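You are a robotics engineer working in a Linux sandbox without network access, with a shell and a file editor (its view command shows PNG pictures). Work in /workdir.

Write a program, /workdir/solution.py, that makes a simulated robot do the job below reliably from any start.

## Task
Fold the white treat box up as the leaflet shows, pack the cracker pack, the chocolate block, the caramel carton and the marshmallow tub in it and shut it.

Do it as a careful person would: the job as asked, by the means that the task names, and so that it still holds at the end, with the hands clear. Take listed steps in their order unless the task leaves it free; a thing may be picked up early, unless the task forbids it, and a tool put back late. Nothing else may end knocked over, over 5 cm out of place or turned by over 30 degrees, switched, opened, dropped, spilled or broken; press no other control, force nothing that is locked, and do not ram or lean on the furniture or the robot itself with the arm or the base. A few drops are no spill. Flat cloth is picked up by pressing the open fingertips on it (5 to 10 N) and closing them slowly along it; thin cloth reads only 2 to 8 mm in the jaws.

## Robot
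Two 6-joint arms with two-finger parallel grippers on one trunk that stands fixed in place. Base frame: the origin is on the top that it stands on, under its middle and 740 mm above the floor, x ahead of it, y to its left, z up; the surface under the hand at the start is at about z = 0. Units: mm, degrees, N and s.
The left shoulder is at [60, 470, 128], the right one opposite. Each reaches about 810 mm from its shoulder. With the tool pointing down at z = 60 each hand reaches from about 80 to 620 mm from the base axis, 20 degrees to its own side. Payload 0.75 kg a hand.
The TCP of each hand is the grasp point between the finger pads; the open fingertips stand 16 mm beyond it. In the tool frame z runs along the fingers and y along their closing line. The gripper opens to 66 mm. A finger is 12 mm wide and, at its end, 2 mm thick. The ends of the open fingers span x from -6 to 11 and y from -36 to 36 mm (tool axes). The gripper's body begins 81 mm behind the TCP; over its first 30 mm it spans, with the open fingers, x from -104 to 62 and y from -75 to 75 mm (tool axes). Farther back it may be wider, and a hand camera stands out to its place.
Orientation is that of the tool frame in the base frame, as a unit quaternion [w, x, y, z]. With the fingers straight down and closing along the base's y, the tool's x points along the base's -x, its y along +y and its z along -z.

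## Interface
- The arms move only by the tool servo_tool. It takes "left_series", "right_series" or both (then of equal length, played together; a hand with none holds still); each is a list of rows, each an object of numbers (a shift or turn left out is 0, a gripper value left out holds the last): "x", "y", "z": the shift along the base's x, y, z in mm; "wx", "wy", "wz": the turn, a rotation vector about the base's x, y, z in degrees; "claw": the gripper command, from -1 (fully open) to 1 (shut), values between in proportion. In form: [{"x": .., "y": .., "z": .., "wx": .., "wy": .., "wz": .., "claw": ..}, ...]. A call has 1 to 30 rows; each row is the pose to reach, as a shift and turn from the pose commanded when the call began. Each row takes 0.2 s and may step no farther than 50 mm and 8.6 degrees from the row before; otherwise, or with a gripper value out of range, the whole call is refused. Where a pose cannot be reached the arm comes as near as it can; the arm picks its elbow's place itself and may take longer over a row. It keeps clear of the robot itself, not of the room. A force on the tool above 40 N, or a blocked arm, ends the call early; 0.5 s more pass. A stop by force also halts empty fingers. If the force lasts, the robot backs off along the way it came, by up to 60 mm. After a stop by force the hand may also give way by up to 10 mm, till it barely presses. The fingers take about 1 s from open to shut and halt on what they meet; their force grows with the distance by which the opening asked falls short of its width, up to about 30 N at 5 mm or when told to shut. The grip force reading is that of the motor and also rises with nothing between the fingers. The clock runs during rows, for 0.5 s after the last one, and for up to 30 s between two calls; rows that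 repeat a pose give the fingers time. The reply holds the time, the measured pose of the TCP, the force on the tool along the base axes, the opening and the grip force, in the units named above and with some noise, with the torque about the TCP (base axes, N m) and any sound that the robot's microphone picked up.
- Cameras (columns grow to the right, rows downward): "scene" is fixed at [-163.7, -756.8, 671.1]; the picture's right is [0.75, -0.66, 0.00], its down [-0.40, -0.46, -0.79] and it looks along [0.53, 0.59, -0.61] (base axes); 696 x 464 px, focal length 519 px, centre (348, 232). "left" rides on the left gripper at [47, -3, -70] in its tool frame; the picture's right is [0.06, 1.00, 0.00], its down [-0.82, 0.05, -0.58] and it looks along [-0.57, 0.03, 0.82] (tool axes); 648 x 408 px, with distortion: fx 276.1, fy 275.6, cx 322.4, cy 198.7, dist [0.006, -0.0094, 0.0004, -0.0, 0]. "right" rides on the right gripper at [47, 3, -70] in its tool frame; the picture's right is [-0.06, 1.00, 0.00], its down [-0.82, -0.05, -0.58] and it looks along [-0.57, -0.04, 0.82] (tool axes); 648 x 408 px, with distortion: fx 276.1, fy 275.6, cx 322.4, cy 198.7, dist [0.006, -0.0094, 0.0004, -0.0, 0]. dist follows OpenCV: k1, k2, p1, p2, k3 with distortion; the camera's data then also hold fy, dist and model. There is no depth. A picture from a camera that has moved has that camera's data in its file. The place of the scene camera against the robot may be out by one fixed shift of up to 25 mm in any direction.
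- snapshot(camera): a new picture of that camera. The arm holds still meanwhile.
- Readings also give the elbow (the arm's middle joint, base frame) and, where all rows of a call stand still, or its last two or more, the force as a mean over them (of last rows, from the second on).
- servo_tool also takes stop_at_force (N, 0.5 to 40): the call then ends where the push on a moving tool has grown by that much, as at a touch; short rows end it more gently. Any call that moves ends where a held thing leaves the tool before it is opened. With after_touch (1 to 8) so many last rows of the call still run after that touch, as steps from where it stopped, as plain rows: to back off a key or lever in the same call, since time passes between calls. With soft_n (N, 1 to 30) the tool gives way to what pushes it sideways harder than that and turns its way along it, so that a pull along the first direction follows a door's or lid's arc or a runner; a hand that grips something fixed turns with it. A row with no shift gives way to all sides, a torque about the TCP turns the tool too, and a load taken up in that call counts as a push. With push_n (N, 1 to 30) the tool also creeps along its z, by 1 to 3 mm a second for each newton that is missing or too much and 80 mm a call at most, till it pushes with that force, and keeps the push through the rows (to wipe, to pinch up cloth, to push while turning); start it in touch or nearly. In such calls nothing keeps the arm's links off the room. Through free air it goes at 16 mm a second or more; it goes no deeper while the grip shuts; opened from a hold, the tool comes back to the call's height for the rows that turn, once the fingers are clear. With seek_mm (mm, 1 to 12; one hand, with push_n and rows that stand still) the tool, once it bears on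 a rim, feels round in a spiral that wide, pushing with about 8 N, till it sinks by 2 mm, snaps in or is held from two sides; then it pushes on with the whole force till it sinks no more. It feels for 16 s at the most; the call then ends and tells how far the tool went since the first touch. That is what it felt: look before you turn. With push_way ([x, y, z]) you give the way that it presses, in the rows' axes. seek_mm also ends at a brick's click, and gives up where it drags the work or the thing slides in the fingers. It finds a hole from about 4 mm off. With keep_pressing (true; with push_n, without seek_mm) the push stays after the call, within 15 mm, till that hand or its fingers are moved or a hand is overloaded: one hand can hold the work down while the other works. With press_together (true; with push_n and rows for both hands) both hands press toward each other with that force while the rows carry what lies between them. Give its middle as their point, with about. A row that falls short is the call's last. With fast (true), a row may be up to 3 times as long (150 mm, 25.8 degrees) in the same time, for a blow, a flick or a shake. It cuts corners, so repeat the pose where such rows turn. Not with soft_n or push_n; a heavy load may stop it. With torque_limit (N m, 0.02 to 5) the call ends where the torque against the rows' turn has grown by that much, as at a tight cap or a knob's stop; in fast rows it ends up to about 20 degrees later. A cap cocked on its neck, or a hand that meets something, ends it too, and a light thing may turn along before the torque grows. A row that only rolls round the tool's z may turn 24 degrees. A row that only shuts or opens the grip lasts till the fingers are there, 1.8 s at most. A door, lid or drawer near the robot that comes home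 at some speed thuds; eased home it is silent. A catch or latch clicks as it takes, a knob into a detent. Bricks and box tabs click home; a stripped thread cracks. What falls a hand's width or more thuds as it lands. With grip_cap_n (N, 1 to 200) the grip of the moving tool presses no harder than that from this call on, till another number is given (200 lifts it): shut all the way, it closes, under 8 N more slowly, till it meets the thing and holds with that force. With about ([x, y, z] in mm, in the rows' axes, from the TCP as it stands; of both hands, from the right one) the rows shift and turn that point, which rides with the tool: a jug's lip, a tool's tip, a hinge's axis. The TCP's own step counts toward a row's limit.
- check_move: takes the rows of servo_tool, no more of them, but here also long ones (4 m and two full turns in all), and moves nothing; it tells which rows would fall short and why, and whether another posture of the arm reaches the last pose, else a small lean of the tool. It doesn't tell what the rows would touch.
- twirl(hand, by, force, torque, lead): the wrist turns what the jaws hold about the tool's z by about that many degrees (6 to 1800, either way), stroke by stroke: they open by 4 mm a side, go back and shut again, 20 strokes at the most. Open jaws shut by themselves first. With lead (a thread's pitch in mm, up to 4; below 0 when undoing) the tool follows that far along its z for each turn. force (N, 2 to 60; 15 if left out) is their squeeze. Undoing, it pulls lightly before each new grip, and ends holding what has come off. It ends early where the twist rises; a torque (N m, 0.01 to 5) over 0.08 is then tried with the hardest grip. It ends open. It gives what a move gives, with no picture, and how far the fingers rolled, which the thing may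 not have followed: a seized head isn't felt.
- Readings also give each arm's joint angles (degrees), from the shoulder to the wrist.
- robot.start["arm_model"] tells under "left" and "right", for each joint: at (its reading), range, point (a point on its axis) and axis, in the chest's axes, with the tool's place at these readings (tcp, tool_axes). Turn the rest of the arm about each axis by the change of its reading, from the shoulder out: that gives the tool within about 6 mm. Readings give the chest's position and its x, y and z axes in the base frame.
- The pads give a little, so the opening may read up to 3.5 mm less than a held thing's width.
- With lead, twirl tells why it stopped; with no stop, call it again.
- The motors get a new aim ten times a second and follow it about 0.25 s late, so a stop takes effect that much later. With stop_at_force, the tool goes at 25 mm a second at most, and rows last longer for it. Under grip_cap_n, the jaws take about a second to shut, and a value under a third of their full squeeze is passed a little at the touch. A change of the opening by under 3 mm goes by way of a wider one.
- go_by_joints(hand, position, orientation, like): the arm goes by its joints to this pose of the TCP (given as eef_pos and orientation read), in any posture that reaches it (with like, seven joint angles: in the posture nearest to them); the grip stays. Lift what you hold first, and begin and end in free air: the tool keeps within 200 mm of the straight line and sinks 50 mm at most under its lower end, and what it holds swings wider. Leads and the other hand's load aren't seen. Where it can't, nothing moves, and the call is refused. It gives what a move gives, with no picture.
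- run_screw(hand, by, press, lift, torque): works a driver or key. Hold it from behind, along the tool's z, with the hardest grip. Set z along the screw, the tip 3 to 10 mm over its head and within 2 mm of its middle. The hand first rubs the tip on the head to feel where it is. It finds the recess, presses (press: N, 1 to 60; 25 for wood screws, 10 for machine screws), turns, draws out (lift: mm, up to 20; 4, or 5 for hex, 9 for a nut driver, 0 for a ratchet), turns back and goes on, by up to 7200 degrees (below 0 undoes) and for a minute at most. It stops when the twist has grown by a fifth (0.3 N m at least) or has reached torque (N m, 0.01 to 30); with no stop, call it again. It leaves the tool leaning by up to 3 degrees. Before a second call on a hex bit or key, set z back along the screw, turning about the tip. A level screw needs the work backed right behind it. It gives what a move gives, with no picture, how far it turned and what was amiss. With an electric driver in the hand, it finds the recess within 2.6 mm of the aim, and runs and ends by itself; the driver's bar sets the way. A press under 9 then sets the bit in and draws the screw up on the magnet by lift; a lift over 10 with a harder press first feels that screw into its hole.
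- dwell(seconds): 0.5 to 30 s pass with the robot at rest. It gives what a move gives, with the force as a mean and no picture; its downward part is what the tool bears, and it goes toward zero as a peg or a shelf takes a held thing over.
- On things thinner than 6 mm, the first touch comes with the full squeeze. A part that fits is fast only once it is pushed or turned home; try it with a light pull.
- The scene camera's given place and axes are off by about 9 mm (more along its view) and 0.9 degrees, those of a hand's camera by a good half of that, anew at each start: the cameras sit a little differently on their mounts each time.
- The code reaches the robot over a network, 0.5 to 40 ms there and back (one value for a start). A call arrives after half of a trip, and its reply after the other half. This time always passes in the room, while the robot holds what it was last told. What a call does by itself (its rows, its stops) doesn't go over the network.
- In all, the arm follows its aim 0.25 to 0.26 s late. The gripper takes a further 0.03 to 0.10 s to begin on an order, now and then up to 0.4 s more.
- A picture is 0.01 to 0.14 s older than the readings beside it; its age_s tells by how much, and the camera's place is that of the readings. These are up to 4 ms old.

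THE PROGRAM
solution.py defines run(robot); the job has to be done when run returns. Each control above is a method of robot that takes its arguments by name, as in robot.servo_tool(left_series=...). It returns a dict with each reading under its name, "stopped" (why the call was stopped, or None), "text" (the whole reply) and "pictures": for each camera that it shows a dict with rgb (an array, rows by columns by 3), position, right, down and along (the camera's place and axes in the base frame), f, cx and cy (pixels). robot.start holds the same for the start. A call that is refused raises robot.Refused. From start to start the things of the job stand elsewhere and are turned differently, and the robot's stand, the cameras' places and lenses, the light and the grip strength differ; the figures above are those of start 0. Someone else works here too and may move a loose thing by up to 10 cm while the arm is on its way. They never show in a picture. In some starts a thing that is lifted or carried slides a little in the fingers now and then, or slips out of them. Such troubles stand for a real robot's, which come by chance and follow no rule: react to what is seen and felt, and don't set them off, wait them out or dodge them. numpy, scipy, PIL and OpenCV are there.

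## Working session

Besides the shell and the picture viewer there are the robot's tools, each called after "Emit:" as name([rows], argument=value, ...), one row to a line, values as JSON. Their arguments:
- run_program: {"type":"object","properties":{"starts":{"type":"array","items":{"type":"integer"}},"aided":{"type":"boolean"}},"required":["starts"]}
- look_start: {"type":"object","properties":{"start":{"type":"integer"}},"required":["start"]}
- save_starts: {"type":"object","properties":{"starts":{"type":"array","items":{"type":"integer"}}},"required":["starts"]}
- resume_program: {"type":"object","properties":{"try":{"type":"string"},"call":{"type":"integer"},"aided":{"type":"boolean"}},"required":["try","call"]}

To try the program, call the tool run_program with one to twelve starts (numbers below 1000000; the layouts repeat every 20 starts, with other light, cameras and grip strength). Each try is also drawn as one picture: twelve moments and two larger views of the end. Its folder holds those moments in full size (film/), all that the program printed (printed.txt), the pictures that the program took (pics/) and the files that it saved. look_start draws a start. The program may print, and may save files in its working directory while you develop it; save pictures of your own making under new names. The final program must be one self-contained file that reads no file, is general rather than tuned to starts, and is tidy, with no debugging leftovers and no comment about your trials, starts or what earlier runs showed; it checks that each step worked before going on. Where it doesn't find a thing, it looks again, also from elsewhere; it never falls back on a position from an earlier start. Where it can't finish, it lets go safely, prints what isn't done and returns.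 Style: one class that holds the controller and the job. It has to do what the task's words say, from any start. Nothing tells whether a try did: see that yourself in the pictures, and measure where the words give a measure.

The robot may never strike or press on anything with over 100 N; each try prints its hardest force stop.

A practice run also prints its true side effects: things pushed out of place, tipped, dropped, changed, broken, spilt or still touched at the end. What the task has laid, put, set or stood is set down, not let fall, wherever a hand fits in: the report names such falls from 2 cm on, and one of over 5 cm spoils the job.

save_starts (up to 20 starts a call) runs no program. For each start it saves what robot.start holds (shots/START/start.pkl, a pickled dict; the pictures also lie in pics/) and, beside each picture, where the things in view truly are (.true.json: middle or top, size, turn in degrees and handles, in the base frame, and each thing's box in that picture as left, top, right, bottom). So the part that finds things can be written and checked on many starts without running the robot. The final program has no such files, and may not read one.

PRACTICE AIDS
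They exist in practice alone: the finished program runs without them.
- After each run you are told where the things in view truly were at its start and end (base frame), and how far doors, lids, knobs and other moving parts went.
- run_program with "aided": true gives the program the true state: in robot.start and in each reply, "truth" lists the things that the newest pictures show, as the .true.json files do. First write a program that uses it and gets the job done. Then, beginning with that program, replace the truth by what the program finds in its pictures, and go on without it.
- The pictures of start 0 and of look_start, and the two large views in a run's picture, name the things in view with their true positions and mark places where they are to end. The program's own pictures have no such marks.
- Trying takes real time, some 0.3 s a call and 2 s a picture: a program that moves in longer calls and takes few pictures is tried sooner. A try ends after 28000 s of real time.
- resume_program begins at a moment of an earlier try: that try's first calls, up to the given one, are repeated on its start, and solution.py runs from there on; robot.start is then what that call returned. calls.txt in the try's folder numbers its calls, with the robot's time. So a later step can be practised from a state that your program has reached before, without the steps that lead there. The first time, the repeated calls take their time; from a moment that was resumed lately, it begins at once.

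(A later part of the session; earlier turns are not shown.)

```bash
cd /workdir/src; ls -la; wc -l *.py; diff -rq . ../src_oldorder; ls /workdir; ls /workdir/runs | tail -20
```

```text
total 308
drwxr-xr-x  2 agent agent  4096 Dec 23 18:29 .
drwxr-xr-x 15 agent agent  4096 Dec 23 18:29 ..
-rw-r--r--  1 agent agent  5804 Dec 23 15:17 a_head.py
-rw-r--r--  1 agent agent 11297 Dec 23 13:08 b_arm.py
-rw-r--r--  1 agent agent 17563 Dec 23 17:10 c_see.py
-rw-r--r--  1 agent agent   775 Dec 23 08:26 cases.py
-rw-r--r--  1 agent agent 14879 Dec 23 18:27 d_treats.py
-rw-r--r--  1 agent agent  7206 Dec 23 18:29 dbg.py
-rw-r--r--  1 agent agent  3587 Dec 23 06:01 dry.py
-rw-r--r--  1 agent agent  1902 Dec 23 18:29 dryfix.py
-rw-r--r--  1 agent agent  4933 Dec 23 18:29 e_track.py
-rw-r--r--  1 agent agent   231 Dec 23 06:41 ed.py
-rw-r--r--  1 agent agent  1092 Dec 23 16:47 eg.py
-rw-r--r--  1 agent agent   787 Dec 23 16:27 em.py
-rw-r--r--  1 agent agent  1213 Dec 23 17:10 ev.py
-rw-r--r--  1 agent agent  1271 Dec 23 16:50 evg.py
-rw-r--r--  1 agent agent  1288 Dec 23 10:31 evt.py
-rw-r--r--  1 agent agent 22750 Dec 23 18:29 f_fold.py
-rwxr-xr-x  1 agent agent    70 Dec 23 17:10 fin.sh
-rw-r--r--  1 agent agent   571 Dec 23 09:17 fw.py
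-rw-r--r--  1 agent agent   555 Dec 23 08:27 lifts.py
-rw-r--r--  1 agent agent  1403 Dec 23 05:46 load.py
-rwxr-xr-x  1 agent agent    73 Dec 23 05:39 mk.sh
-rw-r--r--  1 agent agent  1129 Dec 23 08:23 mkdata.py
-rw-r--r--  1 agent agent  1170 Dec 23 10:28 mktreat.py
-rw-r--r--  1 agent agent   450 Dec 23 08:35 ov.py
-rw-r--r--  1 agent agent   779 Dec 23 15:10 pa.py
-rw-r--r--  1 agent agent   864 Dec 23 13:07 pl.py
-rw-r--r--  1 agent agent  1561 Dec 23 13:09 pl2.py
-rw-r--r--  1 agent agent  1777 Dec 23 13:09 pl3.py
-rw-r--r--  1 agent agent   876 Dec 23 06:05 replay.py
-rw-r--r--  1 agent agent   570 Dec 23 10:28 sc.py
-rw-r--r--  1 agent agent  1023 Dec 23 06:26 show.py
-rw-r--r--  1 agent agent   497 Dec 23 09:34 sl.py
-rw-r--r--  1 agent agent   223 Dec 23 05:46 st.py
-rw-r--r--  1 agent agent 18513 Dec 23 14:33 state.py
-rw-r--r--  1 agent agent   652 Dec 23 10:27 sum.py
-rw-r--r--  1 agent agent  1178 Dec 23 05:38 t1.py
-rw-r--r--  1 agent agent   147 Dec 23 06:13 t2.py
-rw-r--r--  1 agent agent   716 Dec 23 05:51 t3.py
-rw-r--r--  1 agent agent   710 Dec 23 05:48 t3b.py
-rw-r--r--  1 agent agent   428 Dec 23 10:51 t4.py
-rw-r--r--  1 agent agent   768 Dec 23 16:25 tl.py
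-rw-r--r--  1 agent agent   616 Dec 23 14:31 tt.py
-rw-r--r--  1 agent agent   271 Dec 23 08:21 v1.py
-rw-r--r--  1 agent agent   442 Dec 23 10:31 vt.py
-rw-r--r--  1 agent agent   291 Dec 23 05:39 x1.py
-rw-r--r--  1 agent agent    28 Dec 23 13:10 x2.py
-rw-r--r--  1 agent agent  2104 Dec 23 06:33 x3.py
-rw-r--r--  1 agent agent  1647 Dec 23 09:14 x4.py
-rw-r--r--  1 agent agent   277 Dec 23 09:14 x5.py
-rw-r--r--  1 agent agent  1087 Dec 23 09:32 x6.py
-rw-r--r--  1 agent agent   472 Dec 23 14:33 x7.py
-rw-r--r--  1 agent agent    48 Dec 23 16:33 x8.py
-rw-r--r--  1 agent agent    48 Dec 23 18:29 x9.py
-rw-r--r--  1 agent agent    47 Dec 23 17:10 z_run.py
   141 a_head.py
   212 b_arm.py
   313 c_see.py
    12 cases.py
   290 d_treats.py
   104 dbg.py
    40 dry.py
    45 dryfix.py
    83 e_track.py
     4 ed.py
    21 eg.py
    14 em.py
    14 ev.py
    22 evg.py
    16 evt.py
   405 f_fold.py
     8 fw.py
     8 lifts.py
    21 load.py
    15 mkdata.py
    17 mktreat.py
     9 ov.py
    14 pa.py
    16 pl.py
    24 pl2.py
    25 pl3.py
    15 replay.py
     8 sc.py
    11 show.py
    10 sl.py
     4 st.py
     1 state.py
     9 sum.py
    17 t1.py
     3 t2.py
    13 t3.py
     8 t3b.py
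     6 t4.py
    13 tl.py
    13 tt.py
     8 v1.py
     8 vt.py
     5 x1.py
     1 x2.py
    27 x3.py
    19 x4.py
     3 x5.py
    12 x6.py
     6 x7.py
     1 x8.py
     2 x9.py
     4 z_run.py
  2120 total
Files ./dbg.py and ../src_oldorder/dbg.py differ
Files ./dryfix.py and ../src_oldorder/dryfix.py differ
Files ./e_track.py and ../src_oldorder/e_track.py differ
Files ./f_fold.py and ../src_oldorder/f_fold.py differ
Only in .: x9.py
data
dev
pics
runs
shots
solution.py
src
src_058
src_066
src_072
src_075
src_oldorder
start0
tmp
073_start347
073_start350
073_start351
073_start354
073_start355
073_start356
073_start359
074_start328
074_start339
074_start343
074_start344
074_start354
074_start356
075_start364
075_start366
075_start368
075_start374
076_start361
076_start364
076_start366
```

```bash
cd /workdir/src; cat a_head.py b_arm.py
```

```text
"""Folds the white treat box, packs the four treats in it and shuts it.

Units are mm, degrees and N. A hand's pose is that of the point between its fingertips.
The box frame lies under the middle of the box's floor, y toward the front wall, z up.
"""
from contextlib import suppress
from itertools import product
from types import SimpleNamespace

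import cv2
import numpy as np
from scipy.optimize import least_squares
from scipy.spatial.transform import Rotation


def vec(*values):
    return np.array(values, float)


def sin(angle):
    return np.sin(np.radians(angle))


def cos(angle):
    return np.cos(np.radians(angle))


def atan2(y, x):
    return np.degrees(np.arctan2(y, x))


def norm(v):
    return np.linalg.norm(v, axis=-1)


def normal(along):
    """Unit vectors across directions in a picture."""
    return along[:, ::-1] * (-1, 1) / (norm(along)[:, None] + 1e-9)


def wrap(angle, period=360):
    return (angle + period / 2) % period - period / 2


def rot(x=0., y=0., z=0.):
    """Matrix of a rotation vector."""
    return cv2.Rodrigues(np.radians(vec(x, y, z)))[0]


def rotvec(matrix):
    return np.degrees(Rotation.from_matrix(matrix).as_rotvec())


def ray(angle):
    """Direction in the box's y-z plane: 0 is to the front, 90 is up."""
    return vec(0, cos(angle), sin(angle))


def placed(pose, points):
    """Points of a thing that stands at (x, y, yaw), in the base frame."""
    return np.asarray(points, float) @ rot(z=pose[2]).T + (pose[0], pose[1], 0)


def mirrored(half):
    return half + [(-x, y) for x, y in half[::-1]]


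# The arms. Their soft joints give way by SAG and COMPLIANCE (degrees per N m) and FRICTION.
LEFT, RIGHT = HANDS = "left", "right"
SIDE, OTHER = {LEFT: -1, RIGHT: 1}, {LEFT: RIGHT, RIGHT: LEFT}
SHOULDER = {LEFT: vec(60, 470, 128), RIGHT: vec(60, -470, 128)}
UPPER_ARM, FOREARM, HAND, FINGERTIP = vec(59.55, 0, 300), 300, 199.75, 16
JOINT_LOW, JOINT_HIGH = vec(-172, -101, 14, -172, -102, -172), vec(172, 67, 175, 172, 123, 172)
SAG = vec(0, -.145, -.12, -.5, -.25, 0)
FRICTION = vec(.05, .75, .38, .14, .28, .25)
COMPLIANCE = vec(.43, .24, .22, .6, .3, 2)
OPEN = 66
UP, NO_FORCE = vec(0, 0, 1), vec(0, 0, 0)
DOWN = np.diag([-1., 1, -1])
ACROSS = {hand: rot(z=90 * SIDE[hand]) @ DOWN for hand in HANDS}
FINGER = np.array([(-2, 32, 17), (12, 32, 17), (12, 37, 17), (-17, 32, -45), (21, 60, -45)])
GRIPPER = np.array([*product((-6, 11), (-36, 36), (0,)), *product((-15, 20), (-58, 58), (-60,)),
                    *product((-30, 30), (-75, 0, 75), (-95, -130)),
                    *product((-110, 70), (-25, 25), (-85, -140)),
                    *product((-35, 35), (-35, 35), (-215,))], float)

# The card: for each panel its parent, a point of its crease, the way out from it, its outline.
CARD = 3
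PANELS = {
    "floor": (None, None, None, mirrored([(91.5, -96.6), (91.5, 96.5)])),
    "front wall": ("floor", (0, 96.5), (0, 1), mirrored([(92.5, 96.5), (92.5, 144.4)])),
    "wall top": ("front wall", (0, 144.4), (0, 1), mirrored([(88.4, 144.4), (88.4, 151.3)])),
    "inner wall": ("wall top", (0, 151.3), (0, 1), mirrored(
        [(88.4, 151.3), (85.7, 197.3), (67.5, 197.3), (65.3, 200.2), (34.7, 200.2),
         (32.5, 197.3)])),
    "back wall": ("floor", (0, -96.6), (0, -1), mirrored([(91.4, -144.4), (91.4, -96.6)])),
    "lid": ("back wall", (0, -144.4), (0, -1), mirrored([(87.6, -327), (87.6, -144.4)])),
    "flap": ("lid", (0, -327), (0, -1), mirrored([(71, -368.2), (82.9, -327)])),
}
HANDED_PANELS = {
    "side": ("floor", (91.5, 0), (1, 0), [(91.5, -94), (139.3, -94), (139.3, 94), (91.5, 94)]),
    "front ear": ("{} side", (91.5, 93.3), (0, 1),
                  [(94.4, 94), (137.3, 94), (137.2, 133), (127.4, 153), (94.4, 153)]),
    "back ear": ("{} side", (91.5, -93.3), (0, -1),
                 [(94.4, -148.5), (127.6, -148.5), (137.3, -128.5), (137.3, -94), (94.4, -94)]),
    "wing": ("lid", (87.6, -235), (1, 0),
             [(87.6, -321.5), (127, -305.7), (127, -194), (119, -178.5), (111, -166.5),
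              (102, -156.5), (94, -152), (87.6, -151)]),
}
FLANK = {"far": 1, "near": -1}
PANELS.update({
    f"{flank} {name}": (parent.format(flank), (s * at[0], at[1]), (s * out[0], out[1]),
                        [(s * x, y) for x, y in outline[::s]])
    for flank, s in FLANK.items() for name, (parent, at, out, outline) in HANDED_PANELS.items()})
FOLDS = {"side": range(0, 100, 3), "ear": range(-21, 130, 3), "wing": range(0, 135, 3),
         "flap": range(0, 100, 3), "wall": (*range(0, 75, 4), 89), "top": range(0, 95, 7),
         "lid": range(-2, 98, 4)}
SLOTS = [(s * x, 89.75) for s in (1, -1) for x in (38, 46, 54, 62)]
WALL, LID = 47.9, 182.6
FRONT, BACK = vec(0, 96.5, CARD / 2), vec(0, -96.6, CARD / 2)
PRESS, PULL, MOST_TILT = 18, 4, 43
BODY_PLACE, LID_PLACE = vec(250, -75, 0), vec(285, 75, 0)
ASIDE = {"far": vec(-20, 0, 0), "near": vec(20, 0, 0)}

# The treats: size, place in the box, colour against the white card, light (1) or dark (-1) print,
# and the lines of print on their tops as (half length, place, height).
TREATS = {
    "cracker pack": SimpleNamespace(
        size=(70, 52, 30), place=(-36, -36), colour=(.4, .56, .8), ink=1,
        lines=((17, 12.5, 7), (27, 2, 7), (24, -10.5, 1), (24, -16, 1))),
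    "chocolate block": SimpleNamespace(
        size=(74, 40, 19), place=(34, 38), colour=(.54, .38, .28), ink=1,
        lines=((11, 10.5, 6.5), (28, .5, 6.5), (26, -8, 1), (26, -12.5, 1))),
    "caramel carton": SimpleNamespace(
        size=(52, 46, 30), place=(-40, 38), colour=(.9, .6, .21), ink=-1,
        lines=((9.5, 10, 5), (20, 2, 5), (18, -9, 1), (18, -14.5, 1))),
    "marshmallow tub": SimpleNamespace(
        size=(54, 54, 36), place=(38, -36), colour=(1, .73, .86), ink=-1,
        lines=((12, 4, 5), (17, -3, 5))),
}
TUB = "marshmallow tub"


class TreatBoxJob:
    """Drives the two arms and does the job."""

    def __init__(self, robot):
        self.robot = robot
        self.reading = robot.start
        self.heard = ""
        self.offsets = {hand: np.zeros(12) for hand in HANDS}
        self.mount, self.command, self.goal, self.drift = {}, {}, {}, {}
        for hand in HANDS:
            picture = robot.start["pictures"][hand]
            tip, axes = self.forward(hand, self.joints(hand))[:2]
            lens = np.column_stack([picture[key] for key in ("right", "down", "along")])
            self.mount[hand] = (picture["position"] - tip) @ axes, rot(*rotvec(axes.T @ lens))
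            self.rebase(hand)
        self.rim, self.card_map = self.sample_card()
        self.angles = dict.fromkeys(PANELS, 0.)
        self.box = None
        self.sightings, self.blank_poses = [], []
        self.white, self.treats = dict.fromkeys(HANDS, 1), {}
        self.spots = self.held = None
        self.lane = 150, 400
        self.attempt = 0

    # ------------------------------------------------------------------ arm model

    @staticmethod
    def forward(hand, q):
        """Fingertip point, tool axes, and each joint's place and axis."""
        s = SIDE[hand]
        upper = rot(z=s * q[0]) @ rot(y=q[1])
        fore = upper @ rot(y=q[2])
        bent = fore @ rot(z=s * q[3]) @ rot(y=q[4])
        tool = bent @ rot(z=s * q[5])
        elbow = SHOULDER[hand] + upper @ UPPER_ARM
        wrist = elbow + FOREARM * fore[:, 2]
        places = np.array([SHOULDER[hand], SHOULDER[hand], elbow, wrist, wrist, wrist])
        axes = np.array([s * UP, upper[:, 1], upper[:, 1], s * fore[:, 2], bent[:, 1],
                         s * tool[:, 2]])
        return wrist + (HAND + FINGERTIP) * tool[:, 2], tool, places, axes

    @staticmethod
    def inverse(hand, tip, tool):
        """Joint angles of a pose; NaN beyond the arm's length."""
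        wrist = tip - (HAND + FINGERTIP) * tool[:, 2] - SHOULDER[hand]
        upper, crook = norm(UPPER_ARM), atan2(UPPER_ARM[0], UPPER_ARM[2])
        bend = (wrist @ wrist - upper ** 2 - FOREARM ** 2) / (2 * upper * FOREARM)
        if abs(bend) > 1:
            return np.full(6, np.nan)
        bend = np.degrees(np.arccos(bend))
        swing = atan2(wrist[1], wrist[0])
        lift = (atan2(norm(wrist[:2]), wrist[2])
                - atan2(FOREARM * sin(bend), upper + FOREARM * cos(bend)))
        m = (rot(z=swing) @ rot(y=lift + bend)).T @ tool
        s = SIDE[hand]
        return vec(s * swing, lift - crook, bend + crook, s * atan2(m[1, 2], m[0, 2]),
                   atan2(norm(m[:2, 2]), m[2, 2]), s * atan2(m[2, 1], -m[2, 0]))

    def reachable(self, hand, tip, tool, margin=0):
        q = self.inverse(hand, tip, tool)
        return bool(np.all((q > JOINT_LOW + margin) & (q < JOINT_HIGH - margin)))

    def give(self, hand, q, force=NO_FORCE):
        """How far the joints give way under the arm's weight and a push of the fingertips."""
        tip, tool, places, axes = self.forward(hand, q)
        weight = np.zeros(6)
        for joints, mass, centre in ((2, .8, places[1:3].mean(0)), (4, .74, places[2:4].mean(0)),
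                                     (5, .9, places[3] + 80 * tool[:, 2])):
            weight[:joints] -= 9.81e-3 * mass * np.cross(axes, centre - places)[:joints, 2]
        return SAG * weight + COMPLIANCE * (np.cross(axes, tip - places) @ force) / 1000

    def joints(self, hand):
        tool = Rotation.from_quat(np.roll(self.reading[hand + "_orientation"], -1)).as_matrix()
        return self.inverse(hand, self.reading[hand + "_eef_pos"] + FINGERTIP * tool[:, 2], tool)

    def pose(self, hand):
        return self.forward(hand, self.joints(hand) + self.offsets[hand][:6])[:2]

    def opening(self, hand):
        return float(self.reading[hand + "_grip_width"])

    def off_stands(self, x, y, z):
        """How far points lie before the leaflet stands, or inside the lane between them."""
        return np.maximum(430 + .7 * z - x, np.minimum(y - self.lane[0], self.lane[1] - y))

    def room(self, tip, tool):
        """Gap between the hand and the trunk behind it or the leaflet stands ahead of it."""
        x, y, z = (GRIPPER @ tool.T + tip).T
        return min(np.hypot(x + .3 * z, y).min() - 45, self.off_stands(x, y, z).min())

    # ------------------------------------------------------------------ motion

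    def rebase(self, hand):
        """Takes up the motion from where the hand has come to rest."""
        q = self.joints(hand)
        self.command[hand] = self.forward(hand, q + self.give(hand, q))[:2]
        self.goal[hand] = (*self.pose(hand), self.opening(hand), NO_FORCE)
        self.drift[hand] = np.zeros(6)

    def approach(self, hand, *waypoints):
        """Moves through free air; the next moves make up for what the hand misses its goal by."""
        self.move(hand, *waypoints, step=20, settle=3)
        tip, tool = self.pose(hand)
        place, axes = self.command[hand]
        self.command[hand] = place + tip - self.goal[hand][0], axes @ self.goal[hand][1].T @ tool

    def interpolate(self, ways, step, turn, jaw):
        """Cuts the hands' waypoints (tip, axes, opening, force; None keeps) into equal rows."""
        paths = {hand: [self.goal[hand]] for hand in ways}
        for i in range(max(map(len, ways.values()))):
            legs, rows = {}, 1
            for hand, way in ways.items():
                old = paths[hand][-1]
                new = [o if n is None else n
                       for o, n in zip(old, (*way[min(i, len(way) - 1)], None, None, None))]
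                leg = new[0] - old[0], rotvec(new[1] @ old[1].T), new[2] - old[2], new[3] - old[3]
                rows = max(rows, norm(leg[0]) / step, norm(leg[1]) / turn, abs(leg[2]) / jaw,
                           norm(leg[3]) / 6)
                legs[hand] = old, leg
            for hand, (old, leg) in legs.items():
                paths[hand] += [(old[0] + f * leg[0], rot(*(f * leg[1])) @ old[1],
                                 old[2] + f * leg[2], old[3] + f * leg[3])
                                for f in np.linspace(0, 1, int(np.ceil(rows)) + 1)[1:]]
        return paths

    def commands(self, hand, path, settle):
        """Poses to command so that the soft arm follows a path and pushes as it says."""
        last, out = self.inverse(hand, *path[0][:2]), [self.command[hand]]
        for i, (tip, tool, _, force) in enumerate(path[1:], 2):
            q = self.inverse(hand, tip, tool)
            if not self.reachable(hand, tip, tool, -3):
                raise InterruptedError(f"the {hand} hand cannot reach {tip.round()}")
            self.drift[hand] = np.clip(self.drift[hand] + (q - last) / .15, -1, 1)
            if settle and i == len(path):
                self.drift[hand] = np.zeros(6)
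            last = q
            aim = q - self.offsets[hand][:6] + self.give(hand, q, force)
            tip, tool = self.forward(hand, aim + FRICTION * self.drift[hand])[:2]
            shift, turn = tip - out[-1][0], rotvec(tool @ out[-1][1].T)
            share = 1 / max(1, norm(shift) / 46, norm(turn) / 8)
            out.append((out[-1][0] + share * shift, rot(*(share * turn)) @ out[-1][1]))
        return out[1:]

    def row(self, hand, tip, tool, opening):
        place, axes = self.command[hand]
        shift = tip - place - FINGERTIP * (tool[:, 2] - axes[:, 2])
        values = *shift, *rotvec(tool @ axes.T), np.clip(1 - 2 * opening / OPEN, -1, 1)
        return dict(zip(("x", "y", "z", "wx", "wy", "wz", "claw"), map(float, values)))

    def move_both(self, ways, step=35, turn=6.5, jaw=14, settle=2, slippery=False, **options):
        """Moves hands through their waypoints. A stop raises InterruptedError, but for the
        card leaving the jaws in a slippery move."""
        paths = {hand: path + path[-1:] * settle
                 for hand, path in self.interpolate(ways, step, turn, jaw).items()}
        poses = {hand: self.commands(hand, paths[hand], settle) for hand in ways}
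        done, total = 0, max(map(len, poses.values()))
        while done < total:
            end = min(done + 30, total)
            series = {hand + "_series": [self.row(hand, *poses[hand][i], paths[hand][i + 1][2])
                                         for i in range(done, end)] for hand in ways}
            self.reading = self.robot.servo_tool(**series, **options)
            self.heard += str(self.reading.get("heard") or "")
            stop = self.reading["stopped"]
            for hand in ways:
                self.command[hand], self.goal[hand] = poses[hand][end - 1], paths[hand][end]
                if (any(key.startswith(hand + " hand out of reach") for key in self.reading)
                        and norm(self.pose(hand)[0] - self.goal[hand][0]) > 18):
                    stop = f"the {hand} hand falls short"
            for hand in ways if stop else ():
                self.rebase(hand)
            if stop and not (slippery and "left the tool" in stop):
                raise InterruptedError(stop)
            rows_run = [int(word) for word in (stop or "").split() if word.isdigit()]
            done = done + max(rows_run[0], 1) if rows_run else end

    def move(self, hand, *waypoints, **options):
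        self.move_both({hand: waypoints}, **options)

    def travel(self, hand, tip, tool, opening=OPEN, force=NO_FORCE, over=110):
        """Goes up to a safe height, across and round the trunk, and down to a pose."""
        here, axes = self.goal[hand][:2]
        start, end = (vec(p[0], p[1], max(p[2], over)) for p in (here, tip))
        if not self.reachable(hand, end, tool, -3):
            raise InterruptedError(f"the {hand} hand cannot reach {end.round()}")
        start = start if self.reachable(hand, start, axes, -3) else here
        q0, q1 = self.inverse(hand, start, axes), self.inverse(hand, end, tool)
        way = [(start, None, None, NO_FORCE)]
        stages = int(max(abs(q1 - q0).max() / 25, norm(end - start) / 60))
        for f in np.linspace(0, 1, stages + 2)[1:-1]:
            on_arc, turned = self.forward(hand, q0 + f * (q1 - q0))[:2]
            on_line = start + f * (end - start)
            if norm(on_line[:2]) < 160:
                on_line[0] = np.sqrt(160 ** 2 - on_line[1] ** 2)
            bearings = [atan2(*(point - SHOULDER[hand])[1::-1]) for point in (on_line, on_arc)]
            stage = on_line, rot(z=bearings[0] - bearings[1]) @ turned
            near = abs(self.inverse(hand, *stage) - q0 - f * (q1 - q0)).max() < 90
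            way.append(stage if near and self.reachable(hand, *stage, 5) else (on_arc, turned))
        self.move(hand, *way, (end, tool, opening), (tip, tool, opening, force), settle=1)

    def stand_by(self, hand):
        """Takes a hand out of the other one's way and view."""
        tip = vec(250, -330 * SIDE[hand], 220)
        if norm(self.goal[hand][0] - tip) > 5:
            self.travel(hand, tip, ACROSS[hand])

    def at(self, x, y, z, tool=None, opening=None, force=None):
        """Waypoint from a pose and a force in the box frame."""
        turn = rot(z=self.box[2])
        return (placed(self.box, (x, y, z)), None if tool is None else turn @ tool, opening,
                None if force is None else turn @ vec(*force))
```

```bash
cd /workdir/src; cat c_see.py
```

```text
    # ------------------------------------------------------------------ pictures

    def camera(self, hand, q, offsets):
        """Place and axes of a hand's camera, given the errors of the joints and of its mount."""
        tip, tool = self.forward(hand, q + offsets[:6])[:2]
        place, axes = self.mount[hand]
        return tip + tool @ (place + offsets[6:9]), tool @ axes @ rot(*offsets[9:])

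    def look(self, hand):
        """Takes a picture with a hand's camera."""
        return self.view(hand, self.robot.snapshot(camera=hand)["pictures"][hand])

    def view(self, hand, picture):
        colour = cv2.GaussianBlur(np.asarray(picture["rgb"], np.float32), (0, 0), .6)
        view = SimpleNamespace(hand=hand, q=self.joints(hand), lens=picture, colour=colour,
                               grey=colour.min(2) + 15)
        self.aim_view(view)
        return view

    def aim_view(self, view):
        """Gives a view its camera pose, and marks the pixels that the fingers leave free."""
        offsets = self.offsets[view.hand]
        view.place, view.axes = self.camera(view.hand, view.q, offsets)
        tip, tool = self.forward(view.hand, view.q + offsets[:6])[:2]
        free = np.zeros(view.grey.shape, np.uint8)
        free[1:-1, 1:-1] = 1
        for s in (1, -1):
            corners = self.project(view, (FINGER * (1, s, 1) - FINGERTIP * UP) @ tool.T + tip)
            corners[3:] += 2 * (corners[3:] - corners[[0, 2]])
            cv2.fillConvexPoly(free, cv2.convexHull(corners.astype(np.int32)), 0)
        view.free = cv2.erode(free, np.ones((9, 9), np.uint8)).astype(np.float32)

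    @staticmethod
    def project(view, points, camera=None):
        place, axes = camera or (view.place, view.axes)
        lens, local = view.lens, (points - place) @ axes
        flat = local[..., :2] / np.maximum(local[..., 2:], 5)
        r2 = np.minimum((flat ** 2).sum(-1, keepdims=True), 3)
        k1, k2 = lens.get("dist", (0, 0))[:2]
        focal = lens["f"], lens.get("fy", lens["f"])
        return flat * (1 + r2 * (k1 + r2 * k2)) * focal + (lens["cx"], lens["cy"])

    @staticmethod
    def pick(image, pixels):
        """Image values at an array of pixel positions; zero outside the image."""
        if not pixels.size:
            return np.zeros(pixels.shape[:-1])
        grid = np.clip(pixels, -9, 9999).astype(np.float32).reshape(len(pixels), -1, 2)
        values = cv2.remap(image, grid, None, cv2.INTER_LINEAR)
        return values.reshape(pixels.shape[:-1] + image.shape[2:])

    # ------------------------------------------------------------------ model of the card

    @staticmethod
    def sample_card():
        """Points along all edges of the flat card, and a map of its panels (2 px a mm)."""
        card_map, rows = np.full((1600, 1600), -1, np.int32), []
        for k, panel in enumerate(PANELS.values()):
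            outline = np.array(panel[3])
            cv2.fillPoly(card_map, [np.rint(2 * outline + 800).astype(np.int32)], k)
            for a, b in zip(outline, np.roll(outline, -1, 0)):
                count, along = int(norm(b - a) / 7), (b - a) / norm(b - a)
                rows += [(k, *(a + (b - a) * (i + .5) / count), *along, 0) for i in range(count)]
        rows = np.array(rows + [(0, x, y, 1, 0, 1) for x, y in SLOTS])
        point, along = (np.pad(rows[:, i:i + 2], ((0, 0), (0, 1))) for i in (1, 3))
        out = np.cross(along, UP)
        beyond = np.rint(2 * (point + 1.2 * out) + 800).astype(int)
        rim = SimpleNamespace(panel=rows[:, 0].astype(int), point=point, along=along, out=out,
                              slot=rows[:, 5] > 0, beyond=card_map[beyond[:, 1], beyond[:, 0]])
        return rim, card_map

    @staticmethod
    def panel_frames(box, angles):
        """Turn and shift that take each panel's middle plane from the flat card to the base."""
        frames = {}
        for name, (parent, crease, out, _) in PANELS.items():
            if parent is None:
                frames[name] = rot(z=box[2]), vec(box[0], box[1], CARD / 2)
            else:
                turn, shift = frames[parent]
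                fold, pivot = rot(out[1] * angles[name], -out[0] * angles[name]), vec(*crease, 0)
                frames[name] = turn @ fold, shift + turn @ (pivot - fold @ pivot)
        return [np.array(part) for part in zip(*frames.values())]

    def first_panel(self, eye, points, turns, shifts):
        """Which panel the line of sight through each point meets first; -1 for none."""
        first, nearest = np.full(len(points), -1), np.full(len(points), np.inf)
        for k, (turn, shift) in enumerate(zip(turns, shifts)):
            origin, sight = (eye - shift) @ turn, (points - eye) @ turn
            for face in (-CARD / 2, CARD / 2):
                t = (face - origin[2]) / (sight[:, 2] + 1e-9)
                x, y = np.clip(2 * (origin + t[:, None] * sight) + 800.5, 0, 1599).astype(int).T[:2]
                hit = (self.card_map[y, x] == k) & (t > 0) & (t < nearest)
                first[hit], nearest[hit] = k, t[hit]
        return first

    def card_edges(self, view, box, angles, but=()):
        """Edges that show in a view: steps between bright, level card and dimmer things, and the
        dark lines of slots and of cut edges."""
        rim, (turns, shifts) = self.rim, self.panel_frames(box, angles)
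        eye = np.einsum("kji,kj->ki", turns, view.place - shifts)
        face = np.sign(eye[:, 2])
        light = np.append(np.maximum(face * turns[:, 2, 2], 0), 0)
        sight = eye[rim.panel] - rim.point
        sight /= norm(sight)[:, None]
        cut = rim.beyond < 0
        line = rim.slot | cut & (light[rim.panel] < .6) & ((sight * rim.out).sum(1) > .4)
        flatness = (turns[rim.panel, :, 2] * turns[rim.beyond, :, 2]).sum(1).clip(-.3, 1)
        inset = np.where(cut, 0, np.sqrt((1 - flatness) / (1 + flatness)))
        depth = np.where(line & ~rim.slot, 0, CARD / 2 * face[rim.panel])
        edges = SimpleNamespace(panel=rim.panel, line=line,
                                point=rim.point + depth[:, None] * (UP - inset[:, None] * rim.out))
        inside, outside = (
            self.first_panel(view.place, self.folded(edges, turns, shifts, d * rim.out),
                             turns, shifts) for d in (-2, 2.2))
        fall = light[rim.panel] - light[outside]
        edges.along = rim.along * (face[rim.panel] * np.where(fall < 0, -1, 1))[:, None]
        shaded = cut & np.array([not name.endswith("back ear") for name in PANELS])[rim.panel]
        step = (abs(fall) > .45) & (abs(sight[:, 2]) > .25) & (shaded | (fall > 0))
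        shown = np.where(line, (inside == rim.panel) | (inside < 0), step & (inside == rim.panel))
        shown &= np.array([name not in but for name in PANELS])[rim.panel]
        return SimpleNamespace(view=view, **{key: value[shown] for key, value in vars(edges).items()})

    @staticmethod
    def folded(edges, turns, shifts, offset=0):
        return (np.einsum("nij,nj->ni", turns[edges.panel], edges.point + offset)
                + shifts[edges.panel])

    def edge_pixels(self, edges, box, angles, camera=None):
        """Where edges lie in their view: their middles, 1 mm along them, and the pixels in 1 mm."""
        view, frames = edges.view, self.panel_frames(box, angles)
        points = self.folded(edges, *frames)
        middle = self.project(view, points, camera)
        along = self.project(view, self.folded(edges, *frames, edges.along), camera) - middle
        return middle, along, view.lens["f"] / np.maximum((points - view.place) @ view.axes[:, 2], 30)

    def edge_strength(self, edges, middle, along, scale, blur=1.):
        """Contrast of each edge at these places, in grey levels and as a share of the light."""
        width = np.where(edges.line, np.maximum(2.2 * scale + 1, blur), blur)[:, None] * normal(along)
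        inner, centre, outer = (
            sum(self.pick(edges.view.grey, middle + side * width + d * along) for d in (-2.5, 0, 2.5))
            for side in (-1, 0, 1))
        contrast = np.where(edges.line, np.minimum(inner, outer) - centre, inner - outer)
        contrast *= self.pick(edges.view.free, middle) * (outer > 0)
        return contrast, 2 * contrast / (inner + outer + 1)

    def profiles(self, sights, state, offsets):
        """The contrast across the edges of several views, at these offsets in pixels."""
        parts = []
        for edges in sights:
            middle, along, scale = self.edge_pixels(edges, *state)
            contrast, strength = self.edge_strength(
                edges, middle + offsets[:, None, None] * normal(along), along, scale)
            parts.append((middle, normal(along), scale, contrast.T, strength.T,
                          self.pick(edges.view.free, middle) > .5))
        return SimpleNamespace(**dict(zip(("middle", "across", "scale", "contrast", "strength", "shown"),
                                          map(np.concatenate, zip(*parts)))))

    def edge_shifts(self, sights, state, profiles):
        """How far the edges move along their profiles if the card is in another state."""
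        pixels = np.vstack([self.edge_pixels(edges, *state)[0] for edges in sights])
        return ((pixels - profiles.middle) * profiles.across).sum(1)

    def fit_edges(self, sights, state, spread, reaches):
        """Finds the change x for which state(x) lays the edges onto those in the pictures."""
        x, fit = np.zeros(len(spread)), None
        for reach in reaches:
            offsets = np.linspace(-reach, reach, 41)
            seen = self.profiles(sights, state(x), offsets)
            best = (seen.contrast * (1 - .15 * (offsets / reach) ** 2)).argmax(1)
            found = (seen.strength.max(1) > .1) & (best > 0) & (best < 40)
            if found.sum() < 12:
                return None

            def misfit(change):
                return np.append((self.edge_shifts(sights, state(change), seen) - offsets[best])[found],
                                 change / spread)

            solved = least_squares(misfit, x, loss="cauchy", f_scale=reach / 4, max_nfev=8)
            x, hits = solved.x, (abs(solved.fun[:-len(x)]) < 1 + .4 * seen.scale[found]).sum()
            fit = SimpleNamespace(x=x, weight=solved.jac.T @ solved.jac / found.sum(), hits=hits,
                                  share=hits / max(seen.shown.sum(), 1))
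        return fit

    # ------------------------------------------------------------------ calibration

    def survey(self, hand):
        """Pictures of a hand's half of the table from high up, from other places each attempt."""
        self.stand_by(OTHER[hand])
        views, shift = [], rot(z=120 * self.attempt) @ vec(20, 0, 0)
        for x, y, yaw in ((190, 330, 80), (110, 220, 95), (170, 30, 90), (300, 60, 90),
                          (330, 280, 70), (290, 180, 45), (190, 200, 0)):
            tool = rot(z=yaw * SIDE[hand]) @ rot(y=11) @ DOWN
            self.travel(hand, vec(x, -y * SIDE[hand], 215) + shift, tool)
            views.append(self.look(hand))
        return views

    def spot_blank(self, views):
        """Rough pose of the flat card: its shape laid over a plan of the table's brightness."""
        cell, half = 5, 60
        grid = np.stack(np.meshgrid(np.arange(-300, 800, cell), np.arange(-1000, 700, cell), 0,
                                    indexing="ij"), -1)[:, :, 0]
        total, count = np.zeros((2, *grid.shape[:2]), np.float32)
        for view in views:
            pixels = self.project(view, grid)
            weight = self.pick(view.free, pixels) * (view.place[2] / norm(grid - view.place)) ** 4
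            white = np.percentile(view.grey, 97)
            total += weight * np.clip(self.pick(view.grey, pixels) / white * 8 - 5.6, -1, 1)
            count += weight
        plan = total / (count + .01)
        best = -np.inf, None
        for yaw in range(-180, 180, 3):
            square = np.stack(np.mgrid[-half:half + 1, -half:half + 1, :1], -1)[:, :, 0] * cell
            x, y = np.clip(2 * (square @ rot(z=yaw) - (0, 84, 0)) + 800, 0, 1599).astype(int).T[:2]
            shape = (self.card_map[y, x] >= 0).T.astype(np.float32)
            shape = np.pad(shape, 10)
            score = cv2.matchTemplate(plan, shape - cv2.GaussianBlur(shape, (0, 0), 6), cv2.TM_CCORR)
            i, j = np.unravel_index(score.argmax(), score.shape)
            if score[i, j] > best[0]:
                middle = grid[i + half + 10, j + half + 10] + rot(z=yaw) @ vec(0, 84, 0)
                best = score[i, j], vec(middle[0], middle[1], yaw)
        return best[1]

    def sight_blank(self, view, doubt):
        """Pose of a view's camera against the flat card, sought within doubt degrees."""
        edges = self.card_edges(view, self.box, self.angles)
        points = self.folded(edges, *self.panel_frames(self.box, self.angles))
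        _, along, scale = self.edge_pixels(edges, self.box, self.angles)
        span = np.arange(-doubt, doubt + .1)
        tries = [view.axes @ rot(*turn) for turn in product(span, span, span[::2])]
        middles = np.array([self.project(view, points, (view.place, axes)) for axes in tries])
        axes = tries[self.edge_strength(edges, middles, along, scale, 5)[1].clip(0, .35).sum(1).argmax()]

        def camera(x):
            return view.place + x[:3], axes @ rot(*x[3:])

        fit = self.fit_edges([edges], lambda x: (self.box, self.angles, camera(x)),
                             vec(30, 30, 30, 10, 10, 10), (12, 8, 5, 3, 2))
        if fit is None or fit.share < .7 or fit.hits < 45:
            return None
        place, axes = camera(fit.x)
        turn = rot(z=self.box[2])
        return SimpleNamespace(hand=view.hand, q=view.q, place=(place - placed(self.box, NO_FORCE)) @ turn,
                               axes=turn.T @ axes, weight=np.linalg.cholesky(fit.weight).T,
                               blank=len(self.blank_poses) - 1)

    def adjust(self, sightings):
        """Fits the errors of joints and camera mounts, and the card's poses, to all sightings."""
        spread = np.tile(np.repeat((6, 14, 2), (6, 3, 3)), 2)

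        def misfit(x):
            offsets, poses, rows = dict(zip(HANDS, x[:24].reshape(2, 12))), x[24:].reshape(-1, 3), []
            for s in sightings:
                place, axes = self.camera(s.hand, s.q, offsets[s.hand])
                turn = rot(z=poses[s.blank][2])
                shift = (place - placed(poses[s.blank], s.place)) @ turn
                rows.append(s.weight @ np.append(shift, rotvec(s.axes.T @ turn.T @ axes)))
            return np.append(rows, x[:24] / spread)

        start = np.concatenate([self.offsets[hand] for hand in HANDS] + self.blank_poses)
        fit = least_squares(misfit, start, loss="soft_l1", f_scale=.3, max_nfev=40)
        self.offsets = dict(zip(HANDS, fit.x[:24].reshape(2, 12)))
        self.blank_poses = list(fit.x[24:].reshape(-1, 3))
        self.box = self.blank_poses[-1].copy()
        return norm(fit.fun[:-24].reshape(-1, 6))

    def viewpoints(self, hand, count):
        """Poses, as unlike each other as can be, from which a hand's camera sees the card."""
        poses = []
        for yaw, pitch, roll, distance, y in product(range(-40, 171, 15), (-15, 0, 15, 30),
                                                     (-28, 0, 28), (200, 290), (-70, 20, 110)):
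            tool = rot(z=yaw * SIDE[hand]) @ rot(roll, pitch) @ DOWN
            sight = tool @ vec(-.3, 0, .95)
            tip = placed(self.box, (0, y, 0)) - distance * sight - tool @ self.mount[hand][0]
            wrist = tip - HAND * tool[:, 2]
            if (sight[2] < -.7 and tip[2] > 85 and self.reachable(hand, tip, tool, 10)
                    and 130 < min(tip[0], wrist[0]) and self.room(tip, tool) > 50
                    and norm((wrist - SHOULDER[hand])[:2]) > 170):
                poses.append((yaw, tip, tool))
        traits = np.array([np.append(tool * (1, 1, 2.5), tip / 200) for _, tip, tool in poses])
        chosen = [0] if poses else []
        while len(chosen) < min(count, len(poses)):
            chosen.append(norm(traits[:, None] - traits[chosen]).min(1).argmax())
        return [poses[i][1:] for i in sorted(chosen)]

    def calibrate(self, count, doubt):
        """Calibrates both arms and cameras on the flat card, and finds the card exactly."""
        views = []
        for hand in RIGHT, LEFT:
            self.stand_by(OTHER[hand])
            for tip, tool in self.viewpoints(hand, count):
                self.travel(hand, tip, tool, over=0)
                views.append(self.look(hand))
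        return self.calibrate_on(views, doubt)

    def calibrate_on(self, views, doubt):
        self.blank_poses.append(self.box)
        for span in (doubt, 2):
            seen = [s for s in (self.sight_blank(view, span) for view in views) if s]
            if not seen:
                return False
            errors = self.adjust(self.sightings + seen)[-len(seen):]
            seen = [s for s, error in zip(seen, errors) if error < 1.5]
            for view in views:
                self.aim_view(view)
        self.sightings += seen
        self.adjust(self.sightings)
        for hand in HANDS:
            self.goal[hand] = (*self.pose(hand), *self.goal[hand][2:])
            floors = [self.plan(view, self.box, 80, CARD, 20) for view in views if view.hand == hand]
            self.white[hand] *= np.median(np.vstack([c[free > .9] for _, c, free in floors]), 0)
        return all(sum(s.hand == hand for s in seen) >= 4 for hand in HANDS)
```

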